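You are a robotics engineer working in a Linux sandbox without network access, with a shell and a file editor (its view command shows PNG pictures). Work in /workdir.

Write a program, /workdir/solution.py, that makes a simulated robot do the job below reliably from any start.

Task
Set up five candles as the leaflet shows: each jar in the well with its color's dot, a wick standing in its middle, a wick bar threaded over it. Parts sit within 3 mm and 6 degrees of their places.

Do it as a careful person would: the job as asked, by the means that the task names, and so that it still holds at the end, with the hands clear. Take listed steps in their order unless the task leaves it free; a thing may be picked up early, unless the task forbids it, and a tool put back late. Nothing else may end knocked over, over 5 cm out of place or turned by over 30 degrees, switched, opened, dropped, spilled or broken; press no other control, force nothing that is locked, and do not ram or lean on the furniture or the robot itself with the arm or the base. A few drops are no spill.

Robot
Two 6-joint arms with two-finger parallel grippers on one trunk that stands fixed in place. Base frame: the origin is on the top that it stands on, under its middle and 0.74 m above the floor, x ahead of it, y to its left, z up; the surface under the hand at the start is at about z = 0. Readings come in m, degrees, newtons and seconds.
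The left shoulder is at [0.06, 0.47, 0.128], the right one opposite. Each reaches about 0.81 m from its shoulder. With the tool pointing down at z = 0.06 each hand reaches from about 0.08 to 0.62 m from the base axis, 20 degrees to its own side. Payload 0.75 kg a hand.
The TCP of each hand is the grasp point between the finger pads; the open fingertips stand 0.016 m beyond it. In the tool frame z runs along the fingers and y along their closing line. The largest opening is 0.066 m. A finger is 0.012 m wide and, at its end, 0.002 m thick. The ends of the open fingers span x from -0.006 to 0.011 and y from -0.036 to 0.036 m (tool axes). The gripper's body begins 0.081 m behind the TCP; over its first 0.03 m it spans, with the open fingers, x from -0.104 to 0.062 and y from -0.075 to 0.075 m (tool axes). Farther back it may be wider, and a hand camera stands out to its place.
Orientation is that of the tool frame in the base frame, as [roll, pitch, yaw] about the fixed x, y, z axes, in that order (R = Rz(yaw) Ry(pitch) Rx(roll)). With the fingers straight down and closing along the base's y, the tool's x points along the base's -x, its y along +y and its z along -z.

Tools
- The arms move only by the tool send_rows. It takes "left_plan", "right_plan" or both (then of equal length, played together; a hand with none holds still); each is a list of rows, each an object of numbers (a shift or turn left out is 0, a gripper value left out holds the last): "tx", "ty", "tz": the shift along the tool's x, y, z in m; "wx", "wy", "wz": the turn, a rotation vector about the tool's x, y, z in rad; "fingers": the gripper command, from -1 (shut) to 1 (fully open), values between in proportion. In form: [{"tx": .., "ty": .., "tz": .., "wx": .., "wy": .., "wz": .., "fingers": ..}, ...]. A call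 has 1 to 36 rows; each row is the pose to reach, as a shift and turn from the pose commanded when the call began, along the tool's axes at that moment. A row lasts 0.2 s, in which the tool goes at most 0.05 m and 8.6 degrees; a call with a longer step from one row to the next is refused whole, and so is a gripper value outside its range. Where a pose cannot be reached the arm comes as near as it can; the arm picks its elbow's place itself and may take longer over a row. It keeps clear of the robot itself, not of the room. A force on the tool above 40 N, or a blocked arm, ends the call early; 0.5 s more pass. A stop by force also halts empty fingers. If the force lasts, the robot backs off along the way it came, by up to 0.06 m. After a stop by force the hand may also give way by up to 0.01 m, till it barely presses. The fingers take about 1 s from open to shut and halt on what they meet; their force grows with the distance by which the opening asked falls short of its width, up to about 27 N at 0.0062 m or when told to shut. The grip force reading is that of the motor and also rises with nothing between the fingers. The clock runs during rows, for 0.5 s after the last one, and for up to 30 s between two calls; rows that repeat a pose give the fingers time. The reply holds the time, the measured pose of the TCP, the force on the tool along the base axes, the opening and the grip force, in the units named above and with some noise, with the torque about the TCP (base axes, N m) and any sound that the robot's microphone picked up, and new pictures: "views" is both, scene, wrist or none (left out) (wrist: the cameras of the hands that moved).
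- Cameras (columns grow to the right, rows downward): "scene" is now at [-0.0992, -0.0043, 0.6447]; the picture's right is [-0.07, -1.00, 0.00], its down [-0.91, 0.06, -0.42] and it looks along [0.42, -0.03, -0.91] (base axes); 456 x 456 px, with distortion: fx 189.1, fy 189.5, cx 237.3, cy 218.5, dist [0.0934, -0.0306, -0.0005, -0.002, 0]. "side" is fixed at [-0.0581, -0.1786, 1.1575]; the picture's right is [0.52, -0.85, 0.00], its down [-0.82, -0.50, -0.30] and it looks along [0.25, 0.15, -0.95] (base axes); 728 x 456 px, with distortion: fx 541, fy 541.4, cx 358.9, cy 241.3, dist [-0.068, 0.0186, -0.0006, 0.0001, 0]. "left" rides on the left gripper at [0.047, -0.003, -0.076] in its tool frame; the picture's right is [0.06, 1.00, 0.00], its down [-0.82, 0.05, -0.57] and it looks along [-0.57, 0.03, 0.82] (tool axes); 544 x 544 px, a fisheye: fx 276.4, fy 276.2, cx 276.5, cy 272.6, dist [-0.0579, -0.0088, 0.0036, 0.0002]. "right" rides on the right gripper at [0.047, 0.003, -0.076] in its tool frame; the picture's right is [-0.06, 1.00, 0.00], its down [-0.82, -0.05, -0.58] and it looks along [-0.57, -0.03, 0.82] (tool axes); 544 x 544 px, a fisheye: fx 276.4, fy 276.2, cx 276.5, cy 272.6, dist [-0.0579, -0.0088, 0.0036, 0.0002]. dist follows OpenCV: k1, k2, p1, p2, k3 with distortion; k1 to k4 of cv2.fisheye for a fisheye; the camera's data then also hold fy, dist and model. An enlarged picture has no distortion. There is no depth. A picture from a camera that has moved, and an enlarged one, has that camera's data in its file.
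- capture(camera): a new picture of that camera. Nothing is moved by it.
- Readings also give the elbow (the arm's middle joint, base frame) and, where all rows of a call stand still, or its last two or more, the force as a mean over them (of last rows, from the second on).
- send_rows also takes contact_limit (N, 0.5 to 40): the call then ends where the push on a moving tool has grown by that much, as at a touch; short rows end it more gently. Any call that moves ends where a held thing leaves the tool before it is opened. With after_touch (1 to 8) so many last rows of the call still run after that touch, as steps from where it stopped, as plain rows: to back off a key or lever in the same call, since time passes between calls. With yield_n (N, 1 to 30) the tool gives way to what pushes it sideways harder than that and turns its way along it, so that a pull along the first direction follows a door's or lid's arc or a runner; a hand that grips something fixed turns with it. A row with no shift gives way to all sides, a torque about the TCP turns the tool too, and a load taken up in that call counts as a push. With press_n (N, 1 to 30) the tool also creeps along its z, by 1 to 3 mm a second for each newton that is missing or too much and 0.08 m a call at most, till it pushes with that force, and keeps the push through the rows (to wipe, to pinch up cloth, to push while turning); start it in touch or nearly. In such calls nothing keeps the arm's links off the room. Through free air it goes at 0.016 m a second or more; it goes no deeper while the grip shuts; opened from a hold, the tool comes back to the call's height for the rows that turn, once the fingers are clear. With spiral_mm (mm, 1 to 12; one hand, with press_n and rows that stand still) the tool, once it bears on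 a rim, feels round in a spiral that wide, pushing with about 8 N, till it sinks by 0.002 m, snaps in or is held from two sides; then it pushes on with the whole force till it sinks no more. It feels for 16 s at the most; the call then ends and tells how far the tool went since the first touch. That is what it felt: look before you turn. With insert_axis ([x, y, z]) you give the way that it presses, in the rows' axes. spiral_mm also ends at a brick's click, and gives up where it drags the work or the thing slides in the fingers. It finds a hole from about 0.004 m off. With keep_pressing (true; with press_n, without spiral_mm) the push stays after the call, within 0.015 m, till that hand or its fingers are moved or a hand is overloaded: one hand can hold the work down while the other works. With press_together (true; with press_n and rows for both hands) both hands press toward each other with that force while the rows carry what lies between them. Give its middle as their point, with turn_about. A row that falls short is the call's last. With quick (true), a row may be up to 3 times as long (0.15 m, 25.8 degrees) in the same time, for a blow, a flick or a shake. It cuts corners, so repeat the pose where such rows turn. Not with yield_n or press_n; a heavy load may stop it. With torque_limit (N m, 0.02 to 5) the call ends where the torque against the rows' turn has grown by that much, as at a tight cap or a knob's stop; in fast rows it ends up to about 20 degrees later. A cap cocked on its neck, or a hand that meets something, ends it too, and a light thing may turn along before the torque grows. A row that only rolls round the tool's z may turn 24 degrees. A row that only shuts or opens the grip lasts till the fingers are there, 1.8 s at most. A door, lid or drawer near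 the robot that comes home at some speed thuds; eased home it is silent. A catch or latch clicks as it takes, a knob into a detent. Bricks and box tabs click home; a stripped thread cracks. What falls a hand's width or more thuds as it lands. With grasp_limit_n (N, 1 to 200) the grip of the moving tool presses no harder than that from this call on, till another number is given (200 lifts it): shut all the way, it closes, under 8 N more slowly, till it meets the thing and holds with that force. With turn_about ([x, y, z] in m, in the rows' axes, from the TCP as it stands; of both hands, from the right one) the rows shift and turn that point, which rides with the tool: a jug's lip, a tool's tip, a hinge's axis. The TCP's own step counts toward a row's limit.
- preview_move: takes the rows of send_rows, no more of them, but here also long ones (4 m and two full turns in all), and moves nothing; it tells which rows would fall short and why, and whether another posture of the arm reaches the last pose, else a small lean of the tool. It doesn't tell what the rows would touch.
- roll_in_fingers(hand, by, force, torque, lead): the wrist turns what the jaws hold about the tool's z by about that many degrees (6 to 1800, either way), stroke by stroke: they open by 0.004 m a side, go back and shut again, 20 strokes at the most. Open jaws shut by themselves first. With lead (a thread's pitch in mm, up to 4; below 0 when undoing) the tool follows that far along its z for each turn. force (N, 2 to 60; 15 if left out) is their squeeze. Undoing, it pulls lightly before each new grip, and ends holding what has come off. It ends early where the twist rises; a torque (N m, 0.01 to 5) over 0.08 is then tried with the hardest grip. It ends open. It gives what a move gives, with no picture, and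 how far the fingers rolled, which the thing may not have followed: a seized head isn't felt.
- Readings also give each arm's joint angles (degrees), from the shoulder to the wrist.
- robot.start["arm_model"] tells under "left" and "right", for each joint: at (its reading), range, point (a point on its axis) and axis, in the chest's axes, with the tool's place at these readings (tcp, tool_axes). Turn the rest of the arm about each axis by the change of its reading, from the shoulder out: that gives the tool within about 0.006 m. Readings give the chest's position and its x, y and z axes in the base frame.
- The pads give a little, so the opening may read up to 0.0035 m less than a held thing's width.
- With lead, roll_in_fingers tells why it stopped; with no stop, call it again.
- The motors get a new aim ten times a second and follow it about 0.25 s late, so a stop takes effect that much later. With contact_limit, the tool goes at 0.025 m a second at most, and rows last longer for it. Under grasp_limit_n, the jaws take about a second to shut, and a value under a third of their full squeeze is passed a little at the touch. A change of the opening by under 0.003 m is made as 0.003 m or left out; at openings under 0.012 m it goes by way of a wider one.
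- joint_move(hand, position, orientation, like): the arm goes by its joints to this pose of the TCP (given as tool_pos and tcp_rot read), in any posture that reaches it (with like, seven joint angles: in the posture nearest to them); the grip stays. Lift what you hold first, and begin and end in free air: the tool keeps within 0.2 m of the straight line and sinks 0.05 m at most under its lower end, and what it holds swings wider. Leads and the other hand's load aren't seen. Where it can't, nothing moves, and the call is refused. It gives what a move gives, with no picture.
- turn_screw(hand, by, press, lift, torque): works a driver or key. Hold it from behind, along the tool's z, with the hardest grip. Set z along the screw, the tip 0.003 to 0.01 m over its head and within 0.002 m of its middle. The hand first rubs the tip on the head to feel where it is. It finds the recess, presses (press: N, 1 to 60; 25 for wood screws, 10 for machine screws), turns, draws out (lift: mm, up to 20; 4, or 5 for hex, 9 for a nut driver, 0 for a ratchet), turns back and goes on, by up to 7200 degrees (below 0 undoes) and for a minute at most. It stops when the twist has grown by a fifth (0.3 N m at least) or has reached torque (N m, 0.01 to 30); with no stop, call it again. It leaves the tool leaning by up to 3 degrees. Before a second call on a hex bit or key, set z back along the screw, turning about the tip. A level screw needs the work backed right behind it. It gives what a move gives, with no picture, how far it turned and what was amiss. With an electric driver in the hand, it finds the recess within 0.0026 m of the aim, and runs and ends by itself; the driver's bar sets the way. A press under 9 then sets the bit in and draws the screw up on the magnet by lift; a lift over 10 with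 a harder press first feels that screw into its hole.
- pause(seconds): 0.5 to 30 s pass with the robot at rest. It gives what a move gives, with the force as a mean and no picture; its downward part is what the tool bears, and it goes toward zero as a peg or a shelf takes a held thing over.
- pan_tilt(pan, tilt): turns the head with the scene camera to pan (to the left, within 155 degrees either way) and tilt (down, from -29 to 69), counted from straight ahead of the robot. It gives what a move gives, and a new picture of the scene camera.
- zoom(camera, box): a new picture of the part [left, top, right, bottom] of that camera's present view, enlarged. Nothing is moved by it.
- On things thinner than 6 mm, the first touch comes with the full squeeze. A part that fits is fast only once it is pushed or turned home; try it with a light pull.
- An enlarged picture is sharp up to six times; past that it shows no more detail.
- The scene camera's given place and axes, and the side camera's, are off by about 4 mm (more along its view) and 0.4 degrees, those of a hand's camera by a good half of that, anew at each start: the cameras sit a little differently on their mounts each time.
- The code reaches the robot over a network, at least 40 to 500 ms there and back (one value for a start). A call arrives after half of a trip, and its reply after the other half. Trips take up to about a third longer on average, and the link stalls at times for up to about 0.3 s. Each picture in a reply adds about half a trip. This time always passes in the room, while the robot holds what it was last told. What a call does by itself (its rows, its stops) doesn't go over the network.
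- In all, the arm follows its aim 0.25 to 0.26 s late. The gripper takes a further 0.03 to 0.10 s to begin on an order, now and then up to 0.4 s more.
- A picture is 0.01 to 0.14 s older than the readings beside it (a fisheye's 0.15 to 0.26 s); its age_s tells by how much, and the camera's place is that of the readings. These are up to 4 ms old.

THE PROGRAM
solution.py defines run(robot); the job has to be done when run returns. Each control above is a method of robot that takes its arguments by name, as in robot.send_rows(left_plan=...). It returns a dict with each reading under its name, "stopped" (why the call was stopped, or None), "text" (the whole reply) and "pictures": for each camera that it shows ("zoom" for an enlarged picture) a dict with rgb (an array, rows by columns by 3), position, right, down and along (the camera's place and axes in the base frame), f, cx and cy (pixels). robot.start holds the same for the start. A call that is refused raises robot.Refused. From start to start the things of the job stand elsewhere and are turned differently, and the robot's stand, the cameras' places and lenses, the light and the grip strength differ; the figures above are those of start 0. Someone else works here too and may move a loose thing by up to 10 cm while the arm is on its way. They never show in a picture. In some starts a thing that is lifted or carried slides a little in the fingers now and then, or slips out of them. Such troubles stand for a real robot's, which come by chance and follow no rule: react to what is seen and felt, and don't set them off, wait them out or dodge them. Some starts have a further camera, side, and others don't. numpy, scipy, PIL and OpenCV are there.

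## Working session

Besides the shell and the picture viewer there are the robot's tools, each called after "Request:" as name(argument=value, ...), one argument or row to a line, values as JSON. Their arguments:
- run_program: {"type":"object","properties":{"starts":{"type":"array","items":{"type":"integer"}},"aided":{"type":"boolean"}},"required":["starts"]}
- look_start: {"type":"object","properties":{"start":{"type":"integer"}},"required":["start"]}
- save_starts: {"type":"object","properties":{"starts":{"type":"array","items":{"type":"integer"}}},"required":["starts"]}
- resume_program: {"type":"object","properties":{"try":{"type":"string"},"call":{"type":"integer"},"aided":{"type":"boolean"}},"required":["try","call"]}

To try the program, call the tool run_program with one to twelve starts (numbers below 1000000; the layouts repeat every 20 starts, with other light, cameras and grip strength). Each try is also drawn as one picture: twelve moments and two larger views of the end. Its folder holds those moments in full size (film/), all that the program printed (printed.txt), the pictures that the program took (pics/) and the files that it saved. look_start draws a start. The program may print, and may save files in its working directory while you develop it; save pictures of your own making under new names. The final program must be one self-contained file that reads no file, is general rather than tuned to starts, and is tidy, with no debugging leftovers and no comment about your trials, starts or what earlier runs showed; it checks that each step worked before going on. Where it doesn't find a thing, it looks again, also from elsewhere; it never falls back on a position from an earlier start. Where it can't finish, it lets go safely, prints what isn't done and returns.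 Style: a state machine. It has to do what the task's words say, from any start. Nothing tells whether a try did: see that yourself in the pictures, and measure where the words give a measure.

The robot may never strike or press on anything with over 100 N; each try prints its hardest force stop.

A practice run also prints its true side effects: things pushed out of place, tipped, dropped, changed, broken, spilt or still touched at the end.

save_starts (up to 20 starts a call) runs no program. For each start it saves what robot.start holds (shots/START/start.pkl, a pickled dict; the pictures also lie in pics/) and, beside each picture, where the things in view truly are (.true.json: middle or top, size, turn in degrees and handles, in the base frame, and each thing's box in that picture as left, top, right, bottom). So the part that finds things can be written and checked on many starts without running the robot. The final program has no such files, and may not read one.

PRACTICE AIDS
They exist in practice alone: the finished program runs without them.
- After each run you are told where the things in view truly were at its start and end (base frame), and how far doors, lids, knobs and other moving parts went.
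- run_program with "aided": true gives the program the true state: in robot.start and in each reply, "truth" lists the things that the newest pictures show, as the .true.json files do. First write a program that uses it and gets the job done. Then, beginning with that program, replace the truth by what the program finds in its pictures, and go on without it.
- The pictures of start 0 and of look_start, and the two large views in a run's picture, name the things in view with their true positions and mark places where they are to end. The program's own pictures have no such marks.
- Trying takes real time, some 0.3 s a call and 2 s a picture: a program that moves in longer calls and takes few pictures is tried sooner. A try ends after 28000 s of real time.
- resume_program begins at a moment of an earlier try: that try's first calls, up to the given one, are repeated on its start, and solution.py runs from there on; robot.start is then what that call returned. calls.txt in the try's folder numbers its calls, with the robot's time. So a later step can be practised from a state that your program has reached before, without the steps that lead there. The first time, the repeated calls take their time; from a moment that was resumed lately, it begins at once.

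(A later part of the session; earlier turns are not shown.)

```bash
cd /workdir; cat dev/p1_geometry.py dev/p2_view.py
```

```text
"""Sets up five candles: the jars in their wells, a wick in each jar, a bar over each wick."""
import copy

import cv2
import numpy as np
from scipy.spatial.transform import Rotation

# Sizes of the parts, in metres.
SLATE_TOP, SLATE_NEAR, SLATE_FAR, SLATE_HALF = 0.018, -0.058, 0.046, 0.21
WELL_R, WELL_PITCH, WELL_FLOOR = 0.02865, 0.082, 0.009
DOT_X, DOT_R = -0.044, 0.008
JAR_R, JAR_H, JAR_FLOOR, JAR_LIP, JAR_HEEL = 0.0277, 0.062, 0.004, 0.0016, 0.0022
WICK_R, WICK_H, TAB_R, TAB_H = 0.00185, 0.09, 0.01, 0.002
HOLDER_L, HOLDER_W, HOLDER_H, HOLDER_PITCH, HOLDER_FLOOR = 0.105, 0.02, 0.012, 0.04, 0.006
BAR_L, BAR_W, BAR_H, BAR_FOOT, HOLE_R = 0.038, 0.008, 0.016, 0.006, 0.0029
LEAFLET_L, LEAFLET_W, LEAFLET_H = 0.21, 0.097, 0.265

# Ranges of hue, saturation and value.
PAINTS = {'red': ((-14, 18), (0.42, 1), (0.2, 1)), 'yellow': ((36, 66), (0.46, 1), (0.3, 1)),
          'green': ((115, 150), (0.36, 1), (0.2, 1)), 'blue': ((203, 233), (0.42, 1), (0.2, 1)),
          'purple': ((238, 290), (0.3, 1), (0.2, 1)), 'light wood': ((26, 68), (0.09, 0.46), (0.62, 1)),
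          'dark wood': ((12, 40), (0.2, 0.6), (0.2, 0.62)), 'white': ((0, 360), (0, 0.14), (0.74, 1)),
          'table': ((125, 178), (0.1, 0.36), (0.3, 1))}
SLATE_GREY = (0.51, 0.57, 0.65)
COLOURS = ('red', 'yellow', 'green', 'blue', 'purple')

TABLE_AREA = np.array([(-0.06, -0.76), (0.70, 0.56)])
UP = np.array([0.0, 0.0, 1.0])
DOWN = np.diag([-1.0, 1.0, -1.0])


# ---------------------------------------------------------------- geometry

def unit(v):
    v = np.asarray(v, float)
    return v / np.maximum(np.linalg.norm(v, axis=-1, keepdims=True), 1e-12)


def turn(vector):
    return cv2.Rodrigues(np.asarray(vector, float))[0]


def turn_of(R):
    return Rotation.from_matrix(R).as_rotvec()


def about(axis, degrees):
    return turn(np.radians(degrees) * np.eye(3)['xyz'.index(axis)])


def pose(p=(0, 0, 0), R=np.eye(3)):
    T = np.eye(4)
    T[:3, :3], T[:3, 3] = R, p
    return T


def twist(x):
    return pose(x[:3], turn(x[3:]))


def twist_of(T):
    return np.r_[T[:3, 3], turn_of(T[:3, :3])]


def inv(T):
    return pose(-T[:3, :3].T @ T[:3, 3], T[:3, :3].T)


def apply(T, points):
    return np.asarray(points, float) @ T[:3, :3].T + T[:3, 3]


def way(T, goal):
    """The shift and the turn from a pose to another, along and about the base's axes."""
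    return np.r_[goal[:3, 3] - T[:3, 3], turn_of(goal[:3, :3] @ T[:3, :3].T)]


def raised(T, height):
    return pose((0, 0, height)) @ T


def heading(v):
    return np.degrees(np.arctan2(v[1], v[0]))


def wrap(degrees, period=360):
    return (degrees + period / 2) % period - period / 2


def lean(T):
    """The angle between a frame's z axis and the vertical, in degrees."""
    return np.degrees(np.arccos(np.clip(T[2, 2], -1, 1)))


def upright(T):
    """The frame turned the shortest way to have its z axis vertical."""
    axis = np.cross(T[:3, 2], UP)
    return pose(T[:3, 3], turn(unit(axis) * np.radians(lean(T))) @ T[:3, :3])


def apart(a, b):
    """The horizontal distance between two points."""
    return float(np.hypot(a[0] - b[0], a[1] - b[1]))


def grid(*axes):
    return np.stack(np.meshgrid(*axes, indexing='ij'), -1).reshape(-1, len(axes))


def tool_pose(p, yaw=0.0, tilt=0.0):
    """Fingers down and leaning by tilt toward the heading yaw, the camera behind them."""
    return pose(p, about('z', yaw) @ about('y', -tilt) @ DOWN)


# ---------------------------------------------------------------- pictures

class View:
    """A picture, its lens and the pose T of its camera."""

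    def __init__(self, picture):
        self.rgb = np.asarray(picture['rgb'], np.float32)
        self.smooth = cv2.GaussianBlur(self.rgb, (0, 0), 0.8)
        axes = np.column_stack([picture['right'], picture['down'], picture['along']])
        self.given = pose(picture['position'], Rotation.from_matrix(axes).as_matrix())
        self.T = self.given
        self.f = np.array([picture['f'], picture.get('fy', picture['f'])])
        self.c = np.array([picture['cx'], picture['cy']])
        self.model, self.dist = picture.get('model'), picture.get('dist')
        self.usable = np.zeros(self.rgb.shape[:2], np.uint8)
        self.usable[2:-2, 2:-2] = 1
        if self.model == 'fisheye':
            rows, columns = np.indices(self.usable.shape)
            self.usable[np.hypot(columns - self.c[0], rows - self.c[1]) > 0.96 * self.f[0]] = 0

    def project(self, points):
        """The pixels of points given in the camera's frame."""
        x, y, z = np.moveaxis(np.asarray(points, float), -1, 0)
        if self.model == 'fisheye':
            r = np.maximum(np.hypot(x, y), 1e-9)
            angle = np.minimum(np.arctan2(r, z), 1.6)
            gain = angle * np.polyval(np.r_[self.dist[::-1], 1], angle ** 2) / r
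            u, v = x * gain, y * gain
        else:
            u, v = x / np.maximum(z, 1e-3), y / np.maximum(z, 1e-3)
            if self.model:
                k1, k2, p1, p2, k3 = self.dist
                s = np.minimum(u * u + v * v, 3.0)
                gain = 1 + s * (k1 + s * (k2 + s * k3))
                u, v = (u * gain + 2 * p1 * u * v + p2 * (s + 2 * u * u),
                        v * gain + p1 * (s + 2 * v * v) + 2 * p2 * u * v)
        return np.stack([u, v], -1) * self.f + self.c

    def pixels(self, points):
        return self.project(apply(inv(self.T), points))

    def sees(self, uv):
        return sample(self.usable, uv, cv2.INTER_NEAREST) > 0

    def paint(self, name):
        """1 where the picture has the named colour, else 0."""
        hue, saturation, value = cv2.split(cv2.cvtColor(self.smooth / 255, cv2.COLOR_RGB2HSV))
        (hue0, hue1), (saturation0, saturation1), (value0, value1) = PAINTS[name]
        return (((hue - hue0) % 360 <= hue1 - hue0) & (saturation >= saturation0) & (saturation <= saturation1)
                & (value >= value0) & (value <= value1) & (self.usable > 0)).astype(np.float32)

    def tinted(self):
        """The view with the slate's grey taken out, so that only coloured things have edges."""
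        view, grey = copy.copy(self), unit(SLATE_GREY).astype(np.float32)
        view.smooth = self.smooth - (self.smooth @ grey)[..., None] * grey
        return view

    def without(self, bodies, margin=3):
        """The view that leaves out of account what lies behind the hulls of some sets of points."""
        view = copy.copy(self)
        view.usable = self.usable.copy()
        for points in bodies:
            points = apply(inv(self.T), points)
            if points[:, 2].max() > 0.01:
                hull = cv2.convexHull(np.clip(self.project(points), -5000, 5000).astype(np.int32))
                cv2.fillConvexPoly(view.usable, hull, 0)
                cv2.polylines(view.usable, [hull], True, 0, 2 * margin)
        return view


def sample(image, uv, mode=cv2.INTER_LINEAR):
    flat = np.asarray(uv, np.float32).reshape(-1, 2)
    rows = np.resize(flat, (len(flat) // 1000 + 1, 1000, 2))
    values = cv2.remap(image, rows, None, mode).reshape((-1,) + image.shape[2:])
    return values[:len(flat)].reshape(np.shape(uv)[:-1] + image.shape[2:])


def edge_field(image, usable, blur):
    """How surely an edge runs through each pixel, as a vector at twice the edge's angle."""
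    gx, gy = cv2.Sobel(image, -1, 1, 0) / 8, cv2.Sobel(image, -1, 0, 1) / 8
    a, b = (gx * gx - gy * gy).sum(-1), 2 * (gx * gy).sum(-1)
    weight = cv2.erode(usable.astype(np.uint8), np.ones((3, 3))) / (np.hypot(a, b) + 16)
    return cv2.GaussianBlur(np.dstack([a * weight, b * weight]), (0, 0), blur)


def doubled(normals):
    return np.c_[normals[:, 0] ** 2 - normals[:, 1] ** 2, 2 * normals[:, 0] * normals[:, 1]]


class Overhead:
    """The level plane at height z as a view shows it; rows run along x, columns along y."""

    def __init__(self, view, z, step, area=TABLE_AREA):
        self.step = step
        xs, ys = (np.arange(area[0][i], area[1][i], step) for i in (0, 1))
        self.points = grid(xs, ys, [z]).reshape(len(xs), len(ys), 3)
        self.uv = view.pixels(self.points)
        self.usable = view.sees(self.uv)

    def take(self, image):
        return sample(image, self.uv)

    def gather(self, field, points, weights):
        """At each place, the weighted sum of the field at the points that lie so far from it."""
        cells = np.rint(points[:, :2] / self.step).astype(int)
        half = np.abs(cells).max(0)
        kernel = np.zeros(2 * half + 1, np.float32)
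        np.add.at(kernel, tuple((cells + half).T), weights)
        return cv2.filter2D(field.astype(np.float32), -1, kernel, borderType=cv2.BORDER_CONSTANT)

    def peaks(self, score, yaws, least, spacing, most):
        """The poses on the table at which score(yaw), a map, is highest."""
        maps = np.array([score(yaw) for yaw in yaws])
        best, found = maps.max(0), []
        while len(found) < most and best.max() > least:
            cell = np.unravel_index(np.argmax(best), best.shape)
            found.append(pose(self.points[cell] * (1, 1, 0), about('z', yaws[np.argmax(maps[:, cell[0], cell[1]])])))
            best[np.linalg.norm(self.points - self.points[cell], axis=-1) < spacing] = -1
        return found


# ---------------------------------------------------------------- fitting outlines to pictures
# An outline is a function of the eye's place in the thing's own frame.
# It gives the points on the edges to be seen from there, and the edges' directions.

def ring(centre, radius, count, start=0.0, end=2 * np.pi):
    angles = start + (np.arange(count) + 0.5) / count * (end - start)
    out = np.c_[np.cos(angles), np.sin(angles), np.zeros(count)]
    return np.asarray(centre) + radius * out, np.cross(UP, out)


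def line(a, b, count):
    a, b = np.asarray(a, float), np.asarray(b, float)
    return a + (np.arange(count)[:, None] + 0.5) / count * (b - a), np.tile(unit(b - a), (count, 1))


def join(edges):
    return np.vstack([e[0] for e in edges]), np.vstack([e[1] for e in edges])


def seen_from(origin, outline):
    """An outline in a frame that is shifted to the origin given."""
    def shifted(eye):
        points, tangents = outline(eye + origin)
        return points - origin, tangents
    return shifted


def linearise(view, T, outline):
    """The outline's pixels, their normals, and how the pixels move with a twist of T."""
    M = inv(view.T) @ T
    points, tangents = outline(inv(M)[:3, 3])
    uv = view.project(apply(M, points))
    along = unit(view.project(apply(M, points + 1e-4 * tangents)) - uv)
    slopes = [(view.project(apply(M @ twist(e), points)) - uv) / 1e-5 for e in np.eye(6) * 1e-5]
    return uv, np.c_[-along[:, 1], along[:, 0]], np.stack(slopes, -1)


def search(view, T, outline, twists, blur):
    """Of the given twists of T, the one that lays the outline best on the picture's edges."""
    uv, normals, slopes = linearise(view, T, outline)
    field, wanted = edge_field(view.smooth, view.usable, blur), doubled(normals)
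    scores = np.concatenate([(sample(field, uv + np.einsum('nij,kj->kni', slopes, part)) * wanted).sum((1, 2))
                             for part in np.array_split(twists, 1 + len(twists) // 1000)])
    return T @ twist(twists[np.argmax(scores)])


def nearest_edges(view, uv, normals, reach):
    """How far along each normal an edge lies, how much it counts, and whether the place is in sight."""
    steps = np.arange(-reach - 1, reach + 1.01, 0.5)
    across = uv[:, None] + steps[None, :, None] * normals[:, None]
    along = np.c_[normals[:, 1], -normals[:, 0]][:, None]
    profile = sum(sample(view.smooth, across + k * along) for k in (-1, 0, 1)) / 3
    slope = np.linalg.norm(profile[:, 2:] - profile[:, :-2], axis=-1)
    slope *= view.sees(across[:, 1:-1])
    before, here, after = slope[:, :-2], slope[:, 1:-1], slope[:, 2:]
    peak = (here >= before) & (here > after) & (here > 2) & (before > 0) & (after > 0)
    k = np.argmax(np.sqrt(here) * peak * np.exp(-0.5 * (steps[2:-2] / reach) ** 2), 1)
    i = np.arange(len(k))
    a, b, c = before[i, k], here[i, k], after[i, k]
    weight = peak[i, k] * np.minimum(b / 10, 1)
    offset = steps[k + 2] + 0.25 * (a - c) / np.minimum(a - 2 * b + c, -1e-6)
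    return np.where(weight > 0, offset, 0), weight, view.sees(uv)


class Fit:
    """The pose T near a guess at which an outline lies on the edges in some views.

    spread tells how far the guess may be off, along and about the thing's axes.
    """

    def __init__(self, views, guess, outline, spread, reaches=(6, 4, 3, 2, 2), start=None):
        self.T = guess if start is None else start
        prior = np.diag(1 / np.asarray(spread, float) ** 2)
        for reach in reaches:
            rows = []
            for view in views:
                uv, normals, slopes = linearise(view, self.T, outline)
                rows.append((np.einsum('ni,nij->nj', normals, slopes), *nearest_edges(view, uv, normals, reach)))
            A, offset, weight, seen = map(np.concatenate, zip(*rows))
            x, moved = np.zeros(6), twist_of(inv(guess) @ self.T)
            for scale in np.geomspace(reach, max(reach / 4, 0.6), 6):
                w = weight / (1 + ((offset - A @ x) / scale) ** 2) ** 2
                self.information = A.T @ (A * w[:, None])
                x = np.linalg.solve(self.information + prior, A.T @ (w * offset) - prior @ moved)
            self.T = self.T @ twist(x)
        self.matched = (weight > 0) & (np.abs(offset - A @ x) < 1) & seen
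        self.seen = seen
        self.quality = self.matched.sum() / max(seen.sum(), 0.3 * len(seen))
```

```bash
cd /workdir; cat dev/p3_parts.py dev/p4_hand.py
```

```text
# ---------------------------------------------------------------- the parts' looks

def well_place(index):
    return np.array([0, (2 - index) * WELL_PITCH, SLATE_TOP])


def slate_outline(eye):
    edges = []
    for index in range(5):
        edges += [ring(well_place(index), WELL_R, 48), ring(well_place(index) + (DOT_X, 0, 0), DOT_R, 20)]
    corners = np.array([(SLATE_NEAR, -SLATE_HALF, SLATE_TOP), (SLATE_FAR, -SLATE_HALF, SLATE_TOP),
                        (SLATE_FAR, SLATE_HALF, SLATE_TOP), (SLATE_NEAR, SLATE_HALF, SLATE_TOP)])
    for a, b in zip(corners, np.roll(corners, -1, 0)):
        if (eye - a) @ np.cross(b - a, UP) < 0:
            edges.append(line(a, b, int(np.linalg.norm(b - a) / 0.006)))
    return join(edges)


def flanks(eye, radius, low, high, count):
    """The two edges of an upright cylinder, and the angles between which it faces the eye."""
    middle, half = np.arctan2(eye[1], eye[0]), np.arccos(min(radius / np.hypot(eye[0], eye[1]), 1))
    feet = [radius * np.array([np.cos(a), np.sin(a), 0]) for a in (middle - half, middle + half)]
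    return [line(p + low * UP, p + high * UP, count) for p in feet], middle - half, middle + half


def bead(eye, height, radius, rounding, count, start=0.0, end=2 * np.pi):
    """The outer edge of a ring of round section, or with a rounding below zero its inner edge."""
    points, tangents = ring(height * UP, radius, count, start, end)
    return points + rounding * unit(np.cross(tangents, eye - points)), tangents


def jar_outline(eye):
    edges = [bead(eye, JAR_H - JAR_LIP, JAR_R - JAR_LIP, rounding, 48) for rounding in (JAR_LIP, -JAR_LIP)]
    if np.hypot(eye[0], eye[1]) > 1.15 * JAR_R:
        sides, start, end = flanks(eye, JAR_R, 0.004, JAR_H - 0.012, 12)
        edges += sides + [bead(eye, JAR_HEEL, JAR_R - JAR_HEEL, JAR_HEEL, 32, start, end)]
    return join(edges)


def wick_outline(eye):
    tip = (WICK_H - WICK_R) * UP
    across = unit(np.cross(UP, eye - tip))
    facing = np.column_stack([across, unit(np.cross(eye - tip, across)), unit(eye - tip)])
    points, tangents = ring((0, 0, 0), WICK_R, 10, 0, np.pi)
    edges = [(tip + points @ facing.T, tangents @ facing.T)]
    if np.hypot(eye[0], eye[1]) > 0.012:
        edges += flanks(eye, WICK_R, 0.014, WICK_H - 0.004, 16)[0]
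    behind = np.arctan2(-eye[1], -eye[0])
    return join(edges + [ring(TAB_H * UP, TAB_R, 24, behind + 0.45, behind + 2 * np.pi - 0.45)])


def bar_outline(eye):
    edges = [ring(BAR_H * UP, HOLE_R, 12)]
    for side in (-1, 1):
        x, y = side * BAR_L, side * BAR_W
        edges += [line((-BAR_L, y, BAR_H), (BAR_L, y, BAR_H), 24), line((x, -BAR_W, BAR_H), (x, BAR_W, BAR_H), 8)]
        if side * eye[1] > BAR_W + 0.25 * eye[2]:
            edges.append(line((-0.027, y, BAR_FOOT), (0.027, y, BAR_FOOT), 12))
        if side * eye[0] > BAR_L + 0.25 * eye[2]:
            edges.append(line((x, -BAR_W, 0), (x, BAR_W, 0), 6))
    return join(edges)


def holder_outline(eye):
    corners = np.array([(-1, -1, 1), (1, -1, 1), (1, 1, 1), (-1, 1, 1)]) * (HOLDER_L, HOLDER_W, HOLDER_H)
    edges = []
    for a, b in zip(corners, np.roll(corners, -1, 0)):
        drop = HOLDER_H * UP if (eye - a) @ np.cross(b - a, UP) > 0 else 0
        edges.append(line(a - drop, b - drop, int(np.linalg.norm(b - a) / 0.005)))
    return join(edges)


# ---------------------------------------------------------------- finding the parts

def around(point, reach):
    return np.array([point[:2] - reach, point[:2] + reach])


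def find_slate(view):
    plane, (points, tangents) = Overhead(view, SLATE_TOP, 0.002), slate_outline(UP)
    field = edge_field(plane.take(view.smooth), plane.usable, 1.2)

    def score(yaw):
        R = about('z', yaw)
        wanted = doubled(tangents @ R.T * (1, -1, 0)) / len(points)
        return sum(plane.gather(field[..., k], points @ R.T, wanted[:, k]) for k in (0, 1))

    return [Fit([view], guess, slate_outline, [0.01, 0.01, 0.005, 0.007, 0.007, 0.05])
            for guess in plane.peaks(score, range(-40, 41, 2), 0.1, 1, 1)]


def find_jars(view, colour, area=TABLE_AREA, base=0.0):
    """Fits of upright jars at the places where the picture has their colour all through."""
    painted = view.paint(colour) + 0.45 * (view.usable == 0)
    planes = [Overhead(view, base + z, 0.002, area) for z in (0.004, JAR_H / 2, JAR_H - 0.004)]
    field = np.mean([plane.take(painted) for plane in planes], 0)
    disc = grid(*[np.arange(-JAR_R, JAR_R, 0.002)] * 2)
    disc = disc[np.hypot(*disc.T) < JAR_R]
    fits = []
    for guess in planes[0].peaks(lambda yaw: planes[0].gather(field, disc, 1 / len(disc)), [0], 0.55, 0.05, 3):
        guess = raised(guess, base)
        shifts = np.arange(-0.018, 0.0181, 0.001)
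        start = search(view, guess, jar_outline, grid(shifts, shifts, [0], [0], [0], [0]), 1.5)
        fits.append(Fit([view], guess, jar_outline, [0.01, 0.01, 0.002, 0.004, 0.004, 1e-4], (3, 3, 2, 2), start))
    return fits


def find_blocks(view, paint, size, outline, most, area=TABLE_AREA, base=0.0):
    """Fits of an oblong thing of one colour, of the given half length, half width and height."""
    length, width, height = size
    plane = Overhead(view, base + 0.7 * height, 0.002, area)
    field = plane.take(view.paint(paint))
    points = grid(np.arange(-length - 0.016, length + 0.016, 0.001), np.arange(-width - 0.016, width + 0.016, 0.001), [0])
    beyond = np.maximum(np.abs(points[:, 0]) - length, np.abs(points[:, 1]) - width)
    weights = (beyond < 0) / (beyond < 0).sum() - (beyond > 0.005) / (beyond > 0.005).sum()
    yaws = np.arange(0, 180, 0.2 / length)
    fits = []
    for guess in plane.peaks(lambda yaw: plane.gather(field, points @ about('z', yaw).T, weights), yaws, 0.42, 0.03, most):
        guess = raised(guess, base)
        shifts, turns = np.arange(-0.006, 0.0061, 0.001), np.linspace(-0.005, 0.005, 9) / length
        start = search(view, guess, outline, grid(shifts, shifts, [0], [0], [0], turns), 1.2)
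        fits.append(Fit([view], guess, outline, [0.01, 0.01, 0.002, 0.005, 0.005, 0.2], (3, 3, 2, 2), start))
    return fits


def find_bars(view, area=TABLE_AREA, base=0.0):
    return find_blocks(view, 'light wood', (BAR_L, BAR_W, BAR_H), bar_outline, 9, area, base)


def find_holder(view, area=TABLE_AREA):
    return find_blocks(view, 'dark wood', (HOLDER_L, HOLDER_W, HOLDER_H), holder_outline, 1, area)


def whiteness(view, T):
    """How much of the top of a wick's stem looks white."""
    uv = view.pixels(apply(T, np.linspace(WICK_H - 0.03, WICK_H - 0.003, 12)[:, None] * UP))
    colours = sample(view.rgb, uv)
    return np.mean((colours.min(1) > 150) & (colours[:, 0] > 0.9 * colours.max(1)) & (colours[:, 2] > 0.75 * colours.max(1)))


def find_wick(view, guess, reach=0.008):
    shifts = np.arange(-reach, reach + 1e-4, 0.0005)
    start = search(view, guess, wick_outline, grid(shifts, shifts, [0], [0], [0], [0]), 1.2)
    return Fit([view], guess, wick_outline, [0.01, 0.01, 0.001, 0.02, 0.02, 1e-4], (3, 3, 2, 2), start)


def find_leaflets(view):
    """Poses of the standing leaflets, from the white foot of their front."""
    plane = Overhead(view, 0, 0.004)
    white, table = plane.take(view.paint('white')), plane.take(view.paint('table'))
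    along, ends = np.arange(-LEAFLET_L, LEAFLET_L, 0.002), np.r_[-0.24:-0.218:0.002, 0.22:0.242:0.002]
    strips = [(white, grid([0.004, 0.008], along, [0]), 0.5), (table, grid([-0.012, -0.008], along, [0]), 0.5),
              (white, grid([0.004, 0.008], ends, [0]), -0.2)]

    def score(yaw):
        return sum(plane.gather(field, points @ about('z', yaw).T, weight / len(points)) for field, points, weight in strips)

    return [T @ pose((LEAFLET_W, 0, 0)) for T in plane.peaks(score, range(-30, 31), 0.62, 0.3, 2)]


# ---------------------------------------------------------------- the hand's shape, in the tool frame
# A finger's points are given in millimetres, their y counted outward from its tip's inner face.

FULL_OPENING = 0.066
FINGER_EDGES = [((7.1, 0.1, 16.8), (-0.9, 0.1, 16.8), 5), ((-1.9, 0.1, 16.8), (-19.1, 4.9, -33.2), 20),
                ((8.1, 2.0, 16.8), (14.4, 14.4, -13.2), 14)]
FINGER_BLADE = [(8.1, 0, 16.8), (8.1, 2, 16.8), (-1.9, 0, 16.8), (14.4, 14.4, -13.2), (21, 27.5, -45),
                (-10.5, 2.5, -8), (-19.1, 4.9, -33.2), (-27.5, 7.2, -58), (0, 6, -60)]
FINGER_ROOT = [(29, 6, -49), (31, 22, -50), (23, 26, -58), (26, 5.5, -57), (-18, 6.5, -70), (10, 34, -69)]


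def on_finger(points, opening, side):
    return (np.asarray(points) / 1000 + (0, opening / 2, 0)) * (1, side, 1)


def finger_outline(opening):
    return join([line(*on_finger((a, b), opening, side), count) for a, b, count in FINGER_EDGES for side in (-1, 1)])


def hand_hulls(opening):
    """Convex pieces that cover what a hand's camera sees of the hand."""
    rail = grid([-0.02, 0.02], np.linspace(-0.075, 0.075, 7), [-0.068, -0.09])
    return [rail] + [on_finger(piece, opening, side) for piece in (FINGER_BLADE, FINGER_ROOT) for side in (-1, 1)]


def hand_points(opening):
    """Points on the outside of the hand."""
    finger = [(x, y, z) for z in (16.8, 8, 0, -10, -20, -32, -45, -58)
              for x in (-2 - 0.34 * (16.8 - z), 3, 30 if z < -40 else 8 + 0.21 * (16.8 - z))
              for y in (0.1 * (16.8 - z), 2 + 0.41 * (16.8 - z))]
    body = [grid([-0.035, -0.012, 0.01, 0.03], np.linspace(-0.075, 0.075, 11), [-0.07]),
            grid([-0.035, 0.03], np.linspace(-0.075, 0.075, 5), [-0.1, -0.13]),
            grid([0.045, 0.062], [-0.014, 0, 0.014], [-0.068, -0.095]),
            grid([-0.106, -0.085, -0.06], [-0.024, 0, 0.024], [-0.081, -0.11, -0.14]),
            grid([-0.04, 0.04], [-0.04, 0.04], [-0.16, -0.2])]
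    return np.vstack([on_finger(finger, opening, side) for side in (-1, 1)] + body)
```

```bash
cd /workdir; cat dev/p5_arm.py
```

```text
# ---------------------------------------------------------------- an arm

class Blocked(Exception):
    """A move did not run to its end."""


class Arm:
    """One arm. Its poses are true ones: the readings, corrected by what its camera has seen of the slate."""

    JOINTS = [0, 1, 3, 4, 5, 6]
    ROW_KEYS = ('tx', 'ty', 'tz', 'wx', 'wy', 'wz')
    # Joint offsets, the shift of the base, the shift and the turn of the camera on its mount.
    ERROR_SPREAD = np.r_[np.radians([1.5, 1.5, 1.5, 3, 3, 3]), 0.006, 0.006, 0.002, [0.002] * 3, [0.004] * 3]

    def __init__(self, robot, side):
        self.robot, self.side = robot, side
        self.sign = 1 if side == 'left' else -1
        model, chest = robot.start['arm_model'][side], np.array(robot.start['chest position'])
        self.q0 = np.radians(model['at'])[self.JOINTS]
        self.limits = np.radians(model['range'])[self.JOINTS]
        self.points = np.array(model['point'])[self.JOINTS] + chest
        self.axes = unit(np.array(model['axis'])[self.JOINTS])
        self.home = pose(model['tcp'] + chest, Rotation.from_matrix(np.transpose(model['tool_axes'])).as_matrix())
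        self.shoulder = self.points[1]
        self.read(robot.start)
        self.aim = self.q
        self.nominal_mount = inv(self.forward(self.q)) @ View(robot.start['pictures'][side]).given
        self.errors, self.expected_errors = np.zeros(15), np.zeros(15)
        self.error_spread = self.ERROR_SPREAD.copy()
        self.sightings, self.drift = [], np.eye(4)
        self.learned_lag = np.zeros((2, 6))

    def chain(self, q):
        """The tool's pose and the joints' axes and points at the angles q, by the arm's nominal model."""
        T, axes, points = np.eye(4), [], []
        for axis, point, angle in zip(self.axes, self.points, q - self.q0):
            axes.append(T[:3, :3] @ axis)
            points.append(apply(T, point))
            R = turn(axis * angle)
            T = T @ pose(point - R @ point, R)
        return T @ self.home, np.array(axes), np.array(points)

    def forward(self, q):
        return self.chain(q)[0]

    def inverse(self, goal, q):
        for _ in range(20):
            T, axes, points = self.chain(q)
            J, miss = np.vstack([np.cross(axes, T[:3, 3] - points).T, axes.T]), way(T, goal)
            if np.abs(miss).max() < 1e-5:
                return q
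            step = np.linalg.solve(J.T @ J + 1e-8 * np.eye(6), J.T @ miss)
            q = q + step / max(1, np.abs(step).max() / 0.4)
        return None

    def true(self, q, errors=None):
        if errors is None:
            return self.drift @ self.true(q, self.errors)
        return pose(errors[6:9]) @ self.forward(q + errors[:6])

    def mount(self, errors=None):
        errors = self.errors if errors is None else errors
        return pose(errors[9:12], turn(errors[12:])) @ self.nominal_mount

    @property
    def tool(self):
        return self.true(self.q)

    def stretch(self, T):
        return np.linalg.norm(apply(T, (0, 0, -0.2)) - self.shoulder)

    def drawn_in(self, T):
        """The pose moved toward the shoulder as far as is needed to reach it."""
        while self.stretch(T) > 0.582 and apart(T[:3, 3], self.shoulder) > 0.3:
            T = pose(0.005 * unit((self.shoulder - apply(T, (0, 0, -0.2))) * (1, 1, 0))) @ T
        return T

    def solve(self, T, near=None):
        """The joint readings at which the tool is truly at T, or None if it can't be."""
        if not 0.14 < self.stretch(T) < 0.592:
            return None
        if near is None:
            waist = -self.sign * heading(apply(T, (0, 0, -0.2)) - self.shoulder)
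            near = np.radians([waist, 10, 90, 0, 80, wrap(waist + self.sign * heading(-T[:3, 0]))])
        q = self.inverse(pose(-self.errors[6:9]) @ inv(self.drift) @ T, near + self.errors[:6])
        if q is None:
            return None
        q = q - self.errors[:6]
        margin = np.radians(4)
        return q if (q > self.limits[:, 0] + margin).all() and (q < self.limits[:, 1] - margin).all() else None

    def read(self, reply):
        self.angles = reply[self.side + '_joint angles']
        self.opening = reply[self.side + '_opening']
        turned = Rotation.from_euler('xyz', reply[self.side + '_tcp_rot'], degrees=True).as_matrix()
        coarse = np.radians(self.angles)[self.JOINTS]
        fine = self.inverse(pose(reply[self.side + '_tool_pos'], turned), coarse)
        self.q = coarse if fine is None else fine

    # -- its camera

    def view(self, picture):
        view = View(picture)
        q = self.inverse(view.given @ inv(self.nominal_mount), self.q)
        self.q = view.q = self.q if q is None else q
        view.T = self.tool @ self.mount()
        return view

    def look(self):
        return self.view(self.robot.capture(camera=self.side)['pictures'][self.side])

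    def past_hand(self, view):
        """The view without what the hand hides."""
        return view.without([apply(self.tool, hull) for hull in hand_hulls(self.opening)])

    def find_mount(self):
        """Measures from the look of its own fingers how the camera sits on the hand."""
        view = View(self.robot.capture(camera=self.side)['pictures'][self.side])
        view.T, edges = self.nominal_mount, finger_outline(self.opening)
        shifts = np.arange(-0.009, 0.0091, 0.001)
        start = search(view, np.eye(4), lambda eye: edges, grid(shifts, shifts, shifts, [0], [0], [0]), 2)
        fit = Fit([view], np.eye(4), lambda eye: edges, [0.01] * 3 + [0.004] * 3, start=start)
        if fit.quality > 0.6:
            self.expected_errors[9:] = self.errors[9:] = twist_of(inv(fit.T))
            self.error_spread[9:12] = 0.0003

    def learn(self, view, fit, slate):
        """Refines the arm's errors with a fit of the slate, whose place is known, to a view."""
        covariance = np.linalg.inv(fit.information / 0.25 + np.eye(6)) + np.diag([0.0005] * 3 + [0.002] * 3) ** 2
        weight = np.linalg.cholesky(np.linalg.inv(covariance)).T
        self.sightings.append((view.q, inv(view.T) @ fit.T, weight))

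        def misses(errors):
            return np.array([w @ twist_of(inv(slate) @ self.true(q, errors) @ self.mount(errors) @ seen)
                             for q, seen, w in self.sightings[-30:]])

        prior = 1 / self.error_spread ** 2
        for _ in range(2):
            miss = misses(self.errors)
            J = np.stack([(misses(self.errors + e) - miss) / 1e-5 for e in np.eye(15) * 1e-5], -1)
            trust = 1 / (1 + (miss ** 2).sum(1) / 30) if len(miss) > 3 else np.ones(len(miss))
            H = np.einsum('n,nki,nkj->ij', trust, J, J) + np.diag(prior)
            g = np.einsum('n,nki,nk->i', trust, J, miss) + prior * (self.errors - self.expected_errors)
            self.errors = self.errors - np.linalg.solve(H, g)
        return self.true(view.q) @ self.mount() @ self.sightings[-1][1]

    # -- its moves

    def lag(self, q):
        """By how much an aim must lead each joint to move it down (row 0) and up (row 1)."""
        T, axes, points = self.chain(q)
        moment = 0.85 * points[2] + 1.45 * points[4] + 0.08 * T[:3, 2] - 2.3 * points[1]
        load = axes[1] @ np.cross(moment, -UP)
        return np.radians([[-0.12, -0.65 - 2.2 * load, -0.72, -0.15, -0.2, -0.2],
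                           [0.12, -0.2 * load, 0.1, 0.15, 0.12, 0.2]]) + self.learned_lag

    def jump(self, T):
        """Goes to a pose by the joints, which also sets the command anew."""
        orientation = Rotation.from_matrix(T[:3, :3]).as_euler('xyz', degrees=True).tolist()
        self.read(self.robot.joint_move(hand=self.side, position=T[:3, 3].tolist(),
                                        orientation=orientation, like=self.angles))
        self.aim = self.inverse(T, self.q)

    def send(self, aims, fingers=None, **options):
        """Commands a row for each of the joint aims."""
        rows, last = [], self.aim
        for aim in aims:
            step = twist_of(inv(self.forward(last)) @ self.forward(aim))
            count = int(max(np.linalg.norm(step[:3]) / 0.04, np.linalg.norm(step[3:]) / 0.13)) + 1
            rows += [last + (aim - last) * (k + 1) / count for k in range(count)]
            last = aim
        while rows:
            count = next((k for k, q in enumerate(rows[:36]) if np.abs(q - self.aim).sum() > 2.6), 36)
            part, rows = rows[:count], rows[count:]
            start = inv(self.forward(self.aim))
            plan = [dict(zip(self.ROW_KEYS, twist_of(start @ self.forward(q)).tolist())) for q in part]
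            if fingers is not None:
                plan[0]['fingers'] = fingers
            reply = self.robot.send_rows(**{self.side + '_plan': plan}, **options)
            self.read(reply)
            self.aim = part[-1]
            if reply['stopped'] or 'as far as the arm can' in reply['text']:
                self.aim = self.q
                raise Blocked(reply['stopped'] or 'out of reach')

    def path(self, goals, step):
        """The joint readings along straight lines through the goals."""
        path = [self.q]
        for goal in goals:
            start, end = path[-1], self.solve(goal)
            if end is None:
                raise Blocked('out of reach')
            origin = self.true(start)[:3, 3]
            count = int(max(np.linalg.norm(goal[:3, 3] - origin) / step, np.abs(end - start).max() / 0.11)) + 1
            for t in np.arange(1, count + 1) / count:
                q = start + t * (end - start)
                straight = self.solve(pose(origin + t * (goal[:3, 3] - origin), self.true(q)[:3, :3]), q)
                path.append(q if straight is None else straight)
        return path

    def move(self, *goals, speed=0.12, opening=None):
        """Goes through the goals, leading each joint by its friction, and eases into the last."""
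        path = self.path(goals, 0.2 * speed)
        aims, lead = [], self.aim - self.q
        for last, q in zip(path, path[1:]):
            low, high = self.lag(q)
            lead = np.where(q - last > 3e-4, high, np.where(last - q > 3e-4, low, lead))
            aims.append(q + lead)
        before = ([self.aim] + aims)[-2]
        aims[-1:] = [before + t * (aims[-1] - before) for t in (0.5, 0.8, 0.95, 1, 1)]
        self.send(aims, None if opening is None else opening / 0.033 - 1)
        return path[-1] - path[-2], lead

    def learn_lag(self, step, lead):
        """Takes to heart how far the joints that made a step in free air are behind their aims."""
        surprise = np.clip(self.aim - self.q - lead, -0.006, 0.006)
        self.learned_lag[(step > 0).astype(int), range(6)] += 0.35 * (np.abs(step) > 3e-4) * surprise

    def levers(self, point):
        """How a point on the tool moves with each joint."""
        T, axes, points = self.chain(self.q + self.errors[:6])
        return np.cross(axes, apply(T, point) - points).T

    def step(self, step, shares=(0.5, 1, 1)):
        """Turns some joints by a little, and lets the others rest in the middle of their friction."""
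        lag = self.lag(self.q)
        lead = np.where(step > 0, lag[1], lag[0])
        rest = np.where([0, 1, 1, 0, 0, 0], self.q + lag.mean(0), self.aim)
        change = np.where(step != 0, self.q + step + lead, rest) - self.aim
        self.send([self.aim + share * change for share in shares])
        return step, lead

    def sink(self, depth, point):
        """Lowers a point on the tool by the shoulder alone, which strays least."""
        self.step(np.eye(6)[1] * depth / -self.levers(point)[2, 1], (0.3, 0.55, 0.75, 0.9, 1, 1, 1))

    def miss(self, goal, held, above):
        """The way from the frame held to a pose; from above, the way that will be left after sinking."""
        miss = way(self.tool @ held, goal)
        if above:
            arc = self.levers(held[:3, 3])[:, 1]
            miss[:3] += above * UP - arc * (1, 1, 0) * miss[2] / arc[2]
        return miss

    def settle(self, goal, held=np.eye(4), above=0.0, within=0.001, height=0.002, tries=8):
        """Brings the frame held, given in the tool's frame, to a pose or so far above it, in free air."""
        for attempt in range(tries + 1):
            miss = self.miss(goal, held, above)
            self.robot.note('settle', attempt, miss)
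            aside, level = np.hypot(*miss[:2]), abs(miss[2]) < height and np.linalg.norm(miss[3:]) < 0.03
            if level and aside < within:
                return True
            if attempt == tries:
                return False
            if level and aside < 0.004:
                levers, step = self.levers(held[:3, 3])[:2], np.zeros(6)
                step[[0, 4]] = np.linalg.solve(levers[:, [0, 4]], miss[:2])
                self.learn_lag(*self.step(step * (np.linalg.norm(levers * step, axis=0) > 0.0003)))
            else:
                T = pose(apply(self.tool, held[:3, 3]) + miss[:3], goal[:3, :3]) @ inv(held)
                self.learn_lag(*self.move(*([raised(T, 0.009)] if miss[2] > -0.005 else []), T, speed=0.03))

    def grip(self, opening, **options):
        self.send([self.aim] * 2, opening / 0.033 - 1, **options)
```

```bash
cd /workdir; cat dev/p6_things.py
```

```text
# ---------------------------------------------------------------- the things on the table

PAD = np.array([0.002, 0, 0.008])


class Thing:
    """Something at the pose T that fills upright boxes: half length, half width, rounding and height of each."""

    def __init__(self, T, boxes=None):
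        self.T = T
        if boxes:
            self.boxes = boxes

    @property
    def place(self):
        return self.T[:3, 3]


class Part(Thing):
    """A thing to be set in or on the jar of a well."""

    turns = range(0, 360, 15)
    tilts = (0, 10, 20, 30)

    def grip(self, tilt):
        """The tool's pose in the part's frame."""
        return tool_pose(self.grip_height * UP, 0, tilt) @ pose(-PAD)

    def body(self, T):
        return apply(T, np.vstack([self.points, self.points * (1, 1, 0) + self.boxes[0][3] * UP]))

    def in_hand(self, view, guess):
        """A fit of the part between the pads, where it can slide and swing, and its pose."""
        origin = self.grip_height * UP
        outline, guess = seen_from(origin, self.outline), guess @ pose(origin)
        fit = Fit([view], guess, outline, self.play, (3, 2, 2))
        slides = grid(np.arange(-0.004, 0.0041, 0.001) * self.play[0] / 0.003, [0], np.arange(-0.01, 0.0041, 0.0005),
                      [0], np.arange(-0.12, 0.121, 0.015), [0])
        other = Fit([view], guess, outline, self.play, (4, 3, 2, 2), search(view, guess, outline, slides, 1.2))
        fit = other if other.quality > fit.quality + 0.03 else fit
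        return fit, fit.T @ pose(-origin)

    def refit(self, view, guess, reach=0.004):
        """A fit of the upright part near the pose guessed."""
        shifts = np.arange(-reach, reach + 1e-4, 0.0005 + reach / 20)
        start = search(view, guess, self.outline, grid(shifts, shifts, [0], [0], [0], [0]), 1.2)
        return Fit([view], guess, self.outline, self.spread, (4, 3, 2, 2), start)


class Jar(Part):
    outline = staticmethod(jar_outline)
    boxes = [(0, 0, JAR_R, JAR_H)]
    points = np.vstack([ring(z * UP, r, 16)[0] for z, r in ((0, JAR_R / 2), (0, JAR_R), (JAR_H / 2, JAR_R), (JAR_H, JAR_R))])
    spread = [0.01, 0.01, 0.002, 0.01, 0.01, 1e-4]
    play = [0.003, 0.001, 0.003, 0.01, 0.04, 1e-4]
    width, opening, grip_height, clear = 2 * JAR_R, FULL_OPENING, 0.044, 0.04
    seat, entry, good = WELL_FLOOR, SLATE_TOP + 0.02, 0.5

    def __init__(self, T, colour):
        self.T, self.colour, self.name = T, colour, colour + ' jar'

    def find(self, view, area):
        return find_jars(view, self.colour, area, self.place[2])

    def in_hand(self, view, guess):
        return super().in_hand(view.tinted(), guess)


class Wick(Part):
    name = 'wick'
    outline = staticmethod(wick_outline)
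    boxes = [(0, 0, TAB_R, TAB_H), (0, 0, 0.005, WICK_H)]
    points = np.vstack([ring((0, 0, 0), TAB_R, 8)[0], np.linspace(0, WICK_H, 7)[:, None] * UP])
    spread = [0.01, 0.01, 0.001, 0.02, 0.02, 1e-4]
    play = [0.0004, 0.001, 0.003, 0.02, 0.05, 1e-4]
    width, opening, grip_height, clear = 2 * WICK_R, 0.024, WICK_H - 0.014, 0.032
    seat, entry, good = WELL_FLOOR + JAR_FLOOR, WELL_FLOOR + JAR_H + 0.015, 0.7

    def find(self, view, area):
        return [find_wick(view, self.T)]


class Bar(Part):
    name = 'bar'
    outline = staticmethod(bar_outline)
    boxes = [(BAR_L, BAR_W, 0, BAR_H)]
    points = grid(np.linspace(-BAR_L, BAR_L, 9), [-BAR_W, BAR_W], [0])
    spread = [0.01, 0.01, 0.002, 0.01, 0.01, 0.1]
    turns, tilts = (0, 180), (0, 10, 20, 28, 35)
    play = [0.003, 0.001, 0.002, 0.03, 0.05, 0.03]
    width, opening, grip_height, clear = 2 * BAR_W, 0.036, 0.0125, 0.025
    seat, entry, good = WELL_FLOOR + JAR_H - BAR_FOOT, WELL_FLOOR + JAR_FLOOR + WICK_H + 0.012, 0.75

    def find(self, view, area):
        return find_bars(view, area)


SLATE_BOXES = [((SLATE_FAR - SLATE_NEAR) / 2, SLATE_HALF, 0, SLATE_TOP)]
HOLDER_BOXES = [(HOLDER_L, HOLDER_W, 0, HOLDER_H)]
LEAFLET_BOXES = [(LEAFLET_W * (1 - k / 12), LEAFLET_L, 0.004, LEAFLET_H * (k + 1) / 12) for k in range(12)]
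POLE_BOXES = [(0, 0, 0.055, 0.03), (0, 0, 0.04, 1)]
ARM_BASE_BOXES = [(0, 0, 0.115, 0.03), (0, 0, 0.075, 0.16)]


# ---------------------------------------------------------------- planning

class Planner:
    """Finds grips and routes that keep clear of some things."""

    def __init__(self, things):
        self.boxes = np.array([(*thing.place[:2], *unit(thing.T[:2, 0]), *box[:3], thing.place[2] + box[3])
                               for thing in things for box in thing.boxes], np.float32).T

    def gap(self, points):
        """The least distance from the points to any of the things."""
        x, y, cos, sin, length, width, rounding, top = self.boxes
        px, py, pz = points.T.astype(np.float32)[:, :, None]
        along, across = np.abs((px - x) * cos + (py - y) * sin), np.abs((py - y) * cos - (px - x) * sin)
        aside = np.hypot(np.maximum(along - length, 0), np.maximum(across - width, 0)) - rounding
        return float(np.hypot(np.maximum(aside, 0), np.maximum(pz - top, 0)).min())

    def room(self, arm, T, points):
        """The gap left by the forearm and by points that go with the tool at T."""
        wrist = apply(T, (0, 0, -0.2))
        reach = np.array([0, 0.06, 0.12]) * (arm.stretch(T) > 0.45)
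        forearm = wrist + reach[:, None] * unit(arm.shoulder - wrist)
        return min(self.gap(apply(T, points)), self.gap(forearm) - 0.035)

    def holds(self, arm, part, T, rise, grip):
        """The cost and the tool's pose for each way in which the hand can have the part at T and rise from there."""
        points, found = hand_points(part.opening), []
        for angle in part.turns:
            tool = T @ pose(R=about('z', angle)) @ grip
            twisted = abs(wrap(heading(-tool[:3, 0]) - heading(tool[:3, 3] - arm.shoulder)))
            stretch = max(arm.stretch(tool), arm.stretch(raised(tool, rise)))
            if stretch > 0.588 or twisted > (165 if len(part.turns) == 2 else 100):
                continue
            room = self.room(arm, tool, points)
            if room > 0.004 and apply(tool, points[points[:, 2] < -0.05])[:, 2].min() > 0.022:
                found.append(((twisted / 100) ** 2 + (max(stretch - 0.53, 0) / 0.04) ** 2
                              + (max(0.022 - room, 0) / 0.008) ** 2, tool))
        for cost, tool in sorted(found, key=lambda item: item[0]):
            if arm.solve(tool) is not None and arm.solve(raised(tool, rise)) is not None:
                yield cost, tool

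    def hold(self, arm, part, T, rise, grip):
        return next(self.holds(arm, part, T, rise, grip), (np.inf, None))

    def route(self, arm, goal, points):
        """Poses that lead to the goal, low and short and clear of things."""
        start = arm.tool
        a, b = start[:3, 3], goal[:3, 3]
        first, last = heading(a - arm.shoulder), heading(b - arm.shoulder)
        vias = [None] + [arm.shoulder + about('z', first + t * (last - first)) @ (radius, 0, 0)
                         for t in (0.2, 0.5, 0.8) for radius in (0.2, 0.26, 0.33, 0.4, 0.47)]
        lowest = min(a[2], b[2])
        options = [(3 * z + (apart(a, b) if via is None else 0.03 + apart(a, via) + apart(via, b)), z, via)
                   for z in np.arange(lowest, max(a[2], b[2], 0.26) + 0.02, 0.02) for via in vias]
        ends = [(T[:3, 3], self.room(arm, T, points)) for T in (start, goal)]

        def spare(T):
            wanted = min([0.022] + [room + 0.4 * apart(T[:3, 3], end) for end, room in ends]) - 0.003
            return self.room(arm, T, points) - wanted

        best = (-0.012, None)
        for _, z, via in sorted(options, key=lambda item: item[0]):
            poses = [arm.drawn_in(raised(T, max(z - T[2, 3], 0))) for T in (start, goal)] + [goal]
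            if via is not None:
                t = (heading(via - arm.shoulder) - first) / (last - first + 1e-9)
                near = start if t < 0.4 else goal
                R = about('z', heading(via - arm.shoulder) - heading(near[:3, 3] - arm.shoulder)) @ near[:3, :3]
                poses.insert(1, arm.drawn_in(pose((*via[:2], max(z, a[2] + t * (b[2] - a[2]))), R)))
            if min(map(spare, poses)) <= best[0]:
                continue
            try:
                least = min(spare(arm.true(q)) for q in arm.path(poses, 0.02))
            except Blocked:
                continue
            if least > 0:
                return poses
            best = max(best, (least, poses), key=lambda item: item[0])
        if best[1] is None:
            raise Blocked('no free way')
        return best[1]
```

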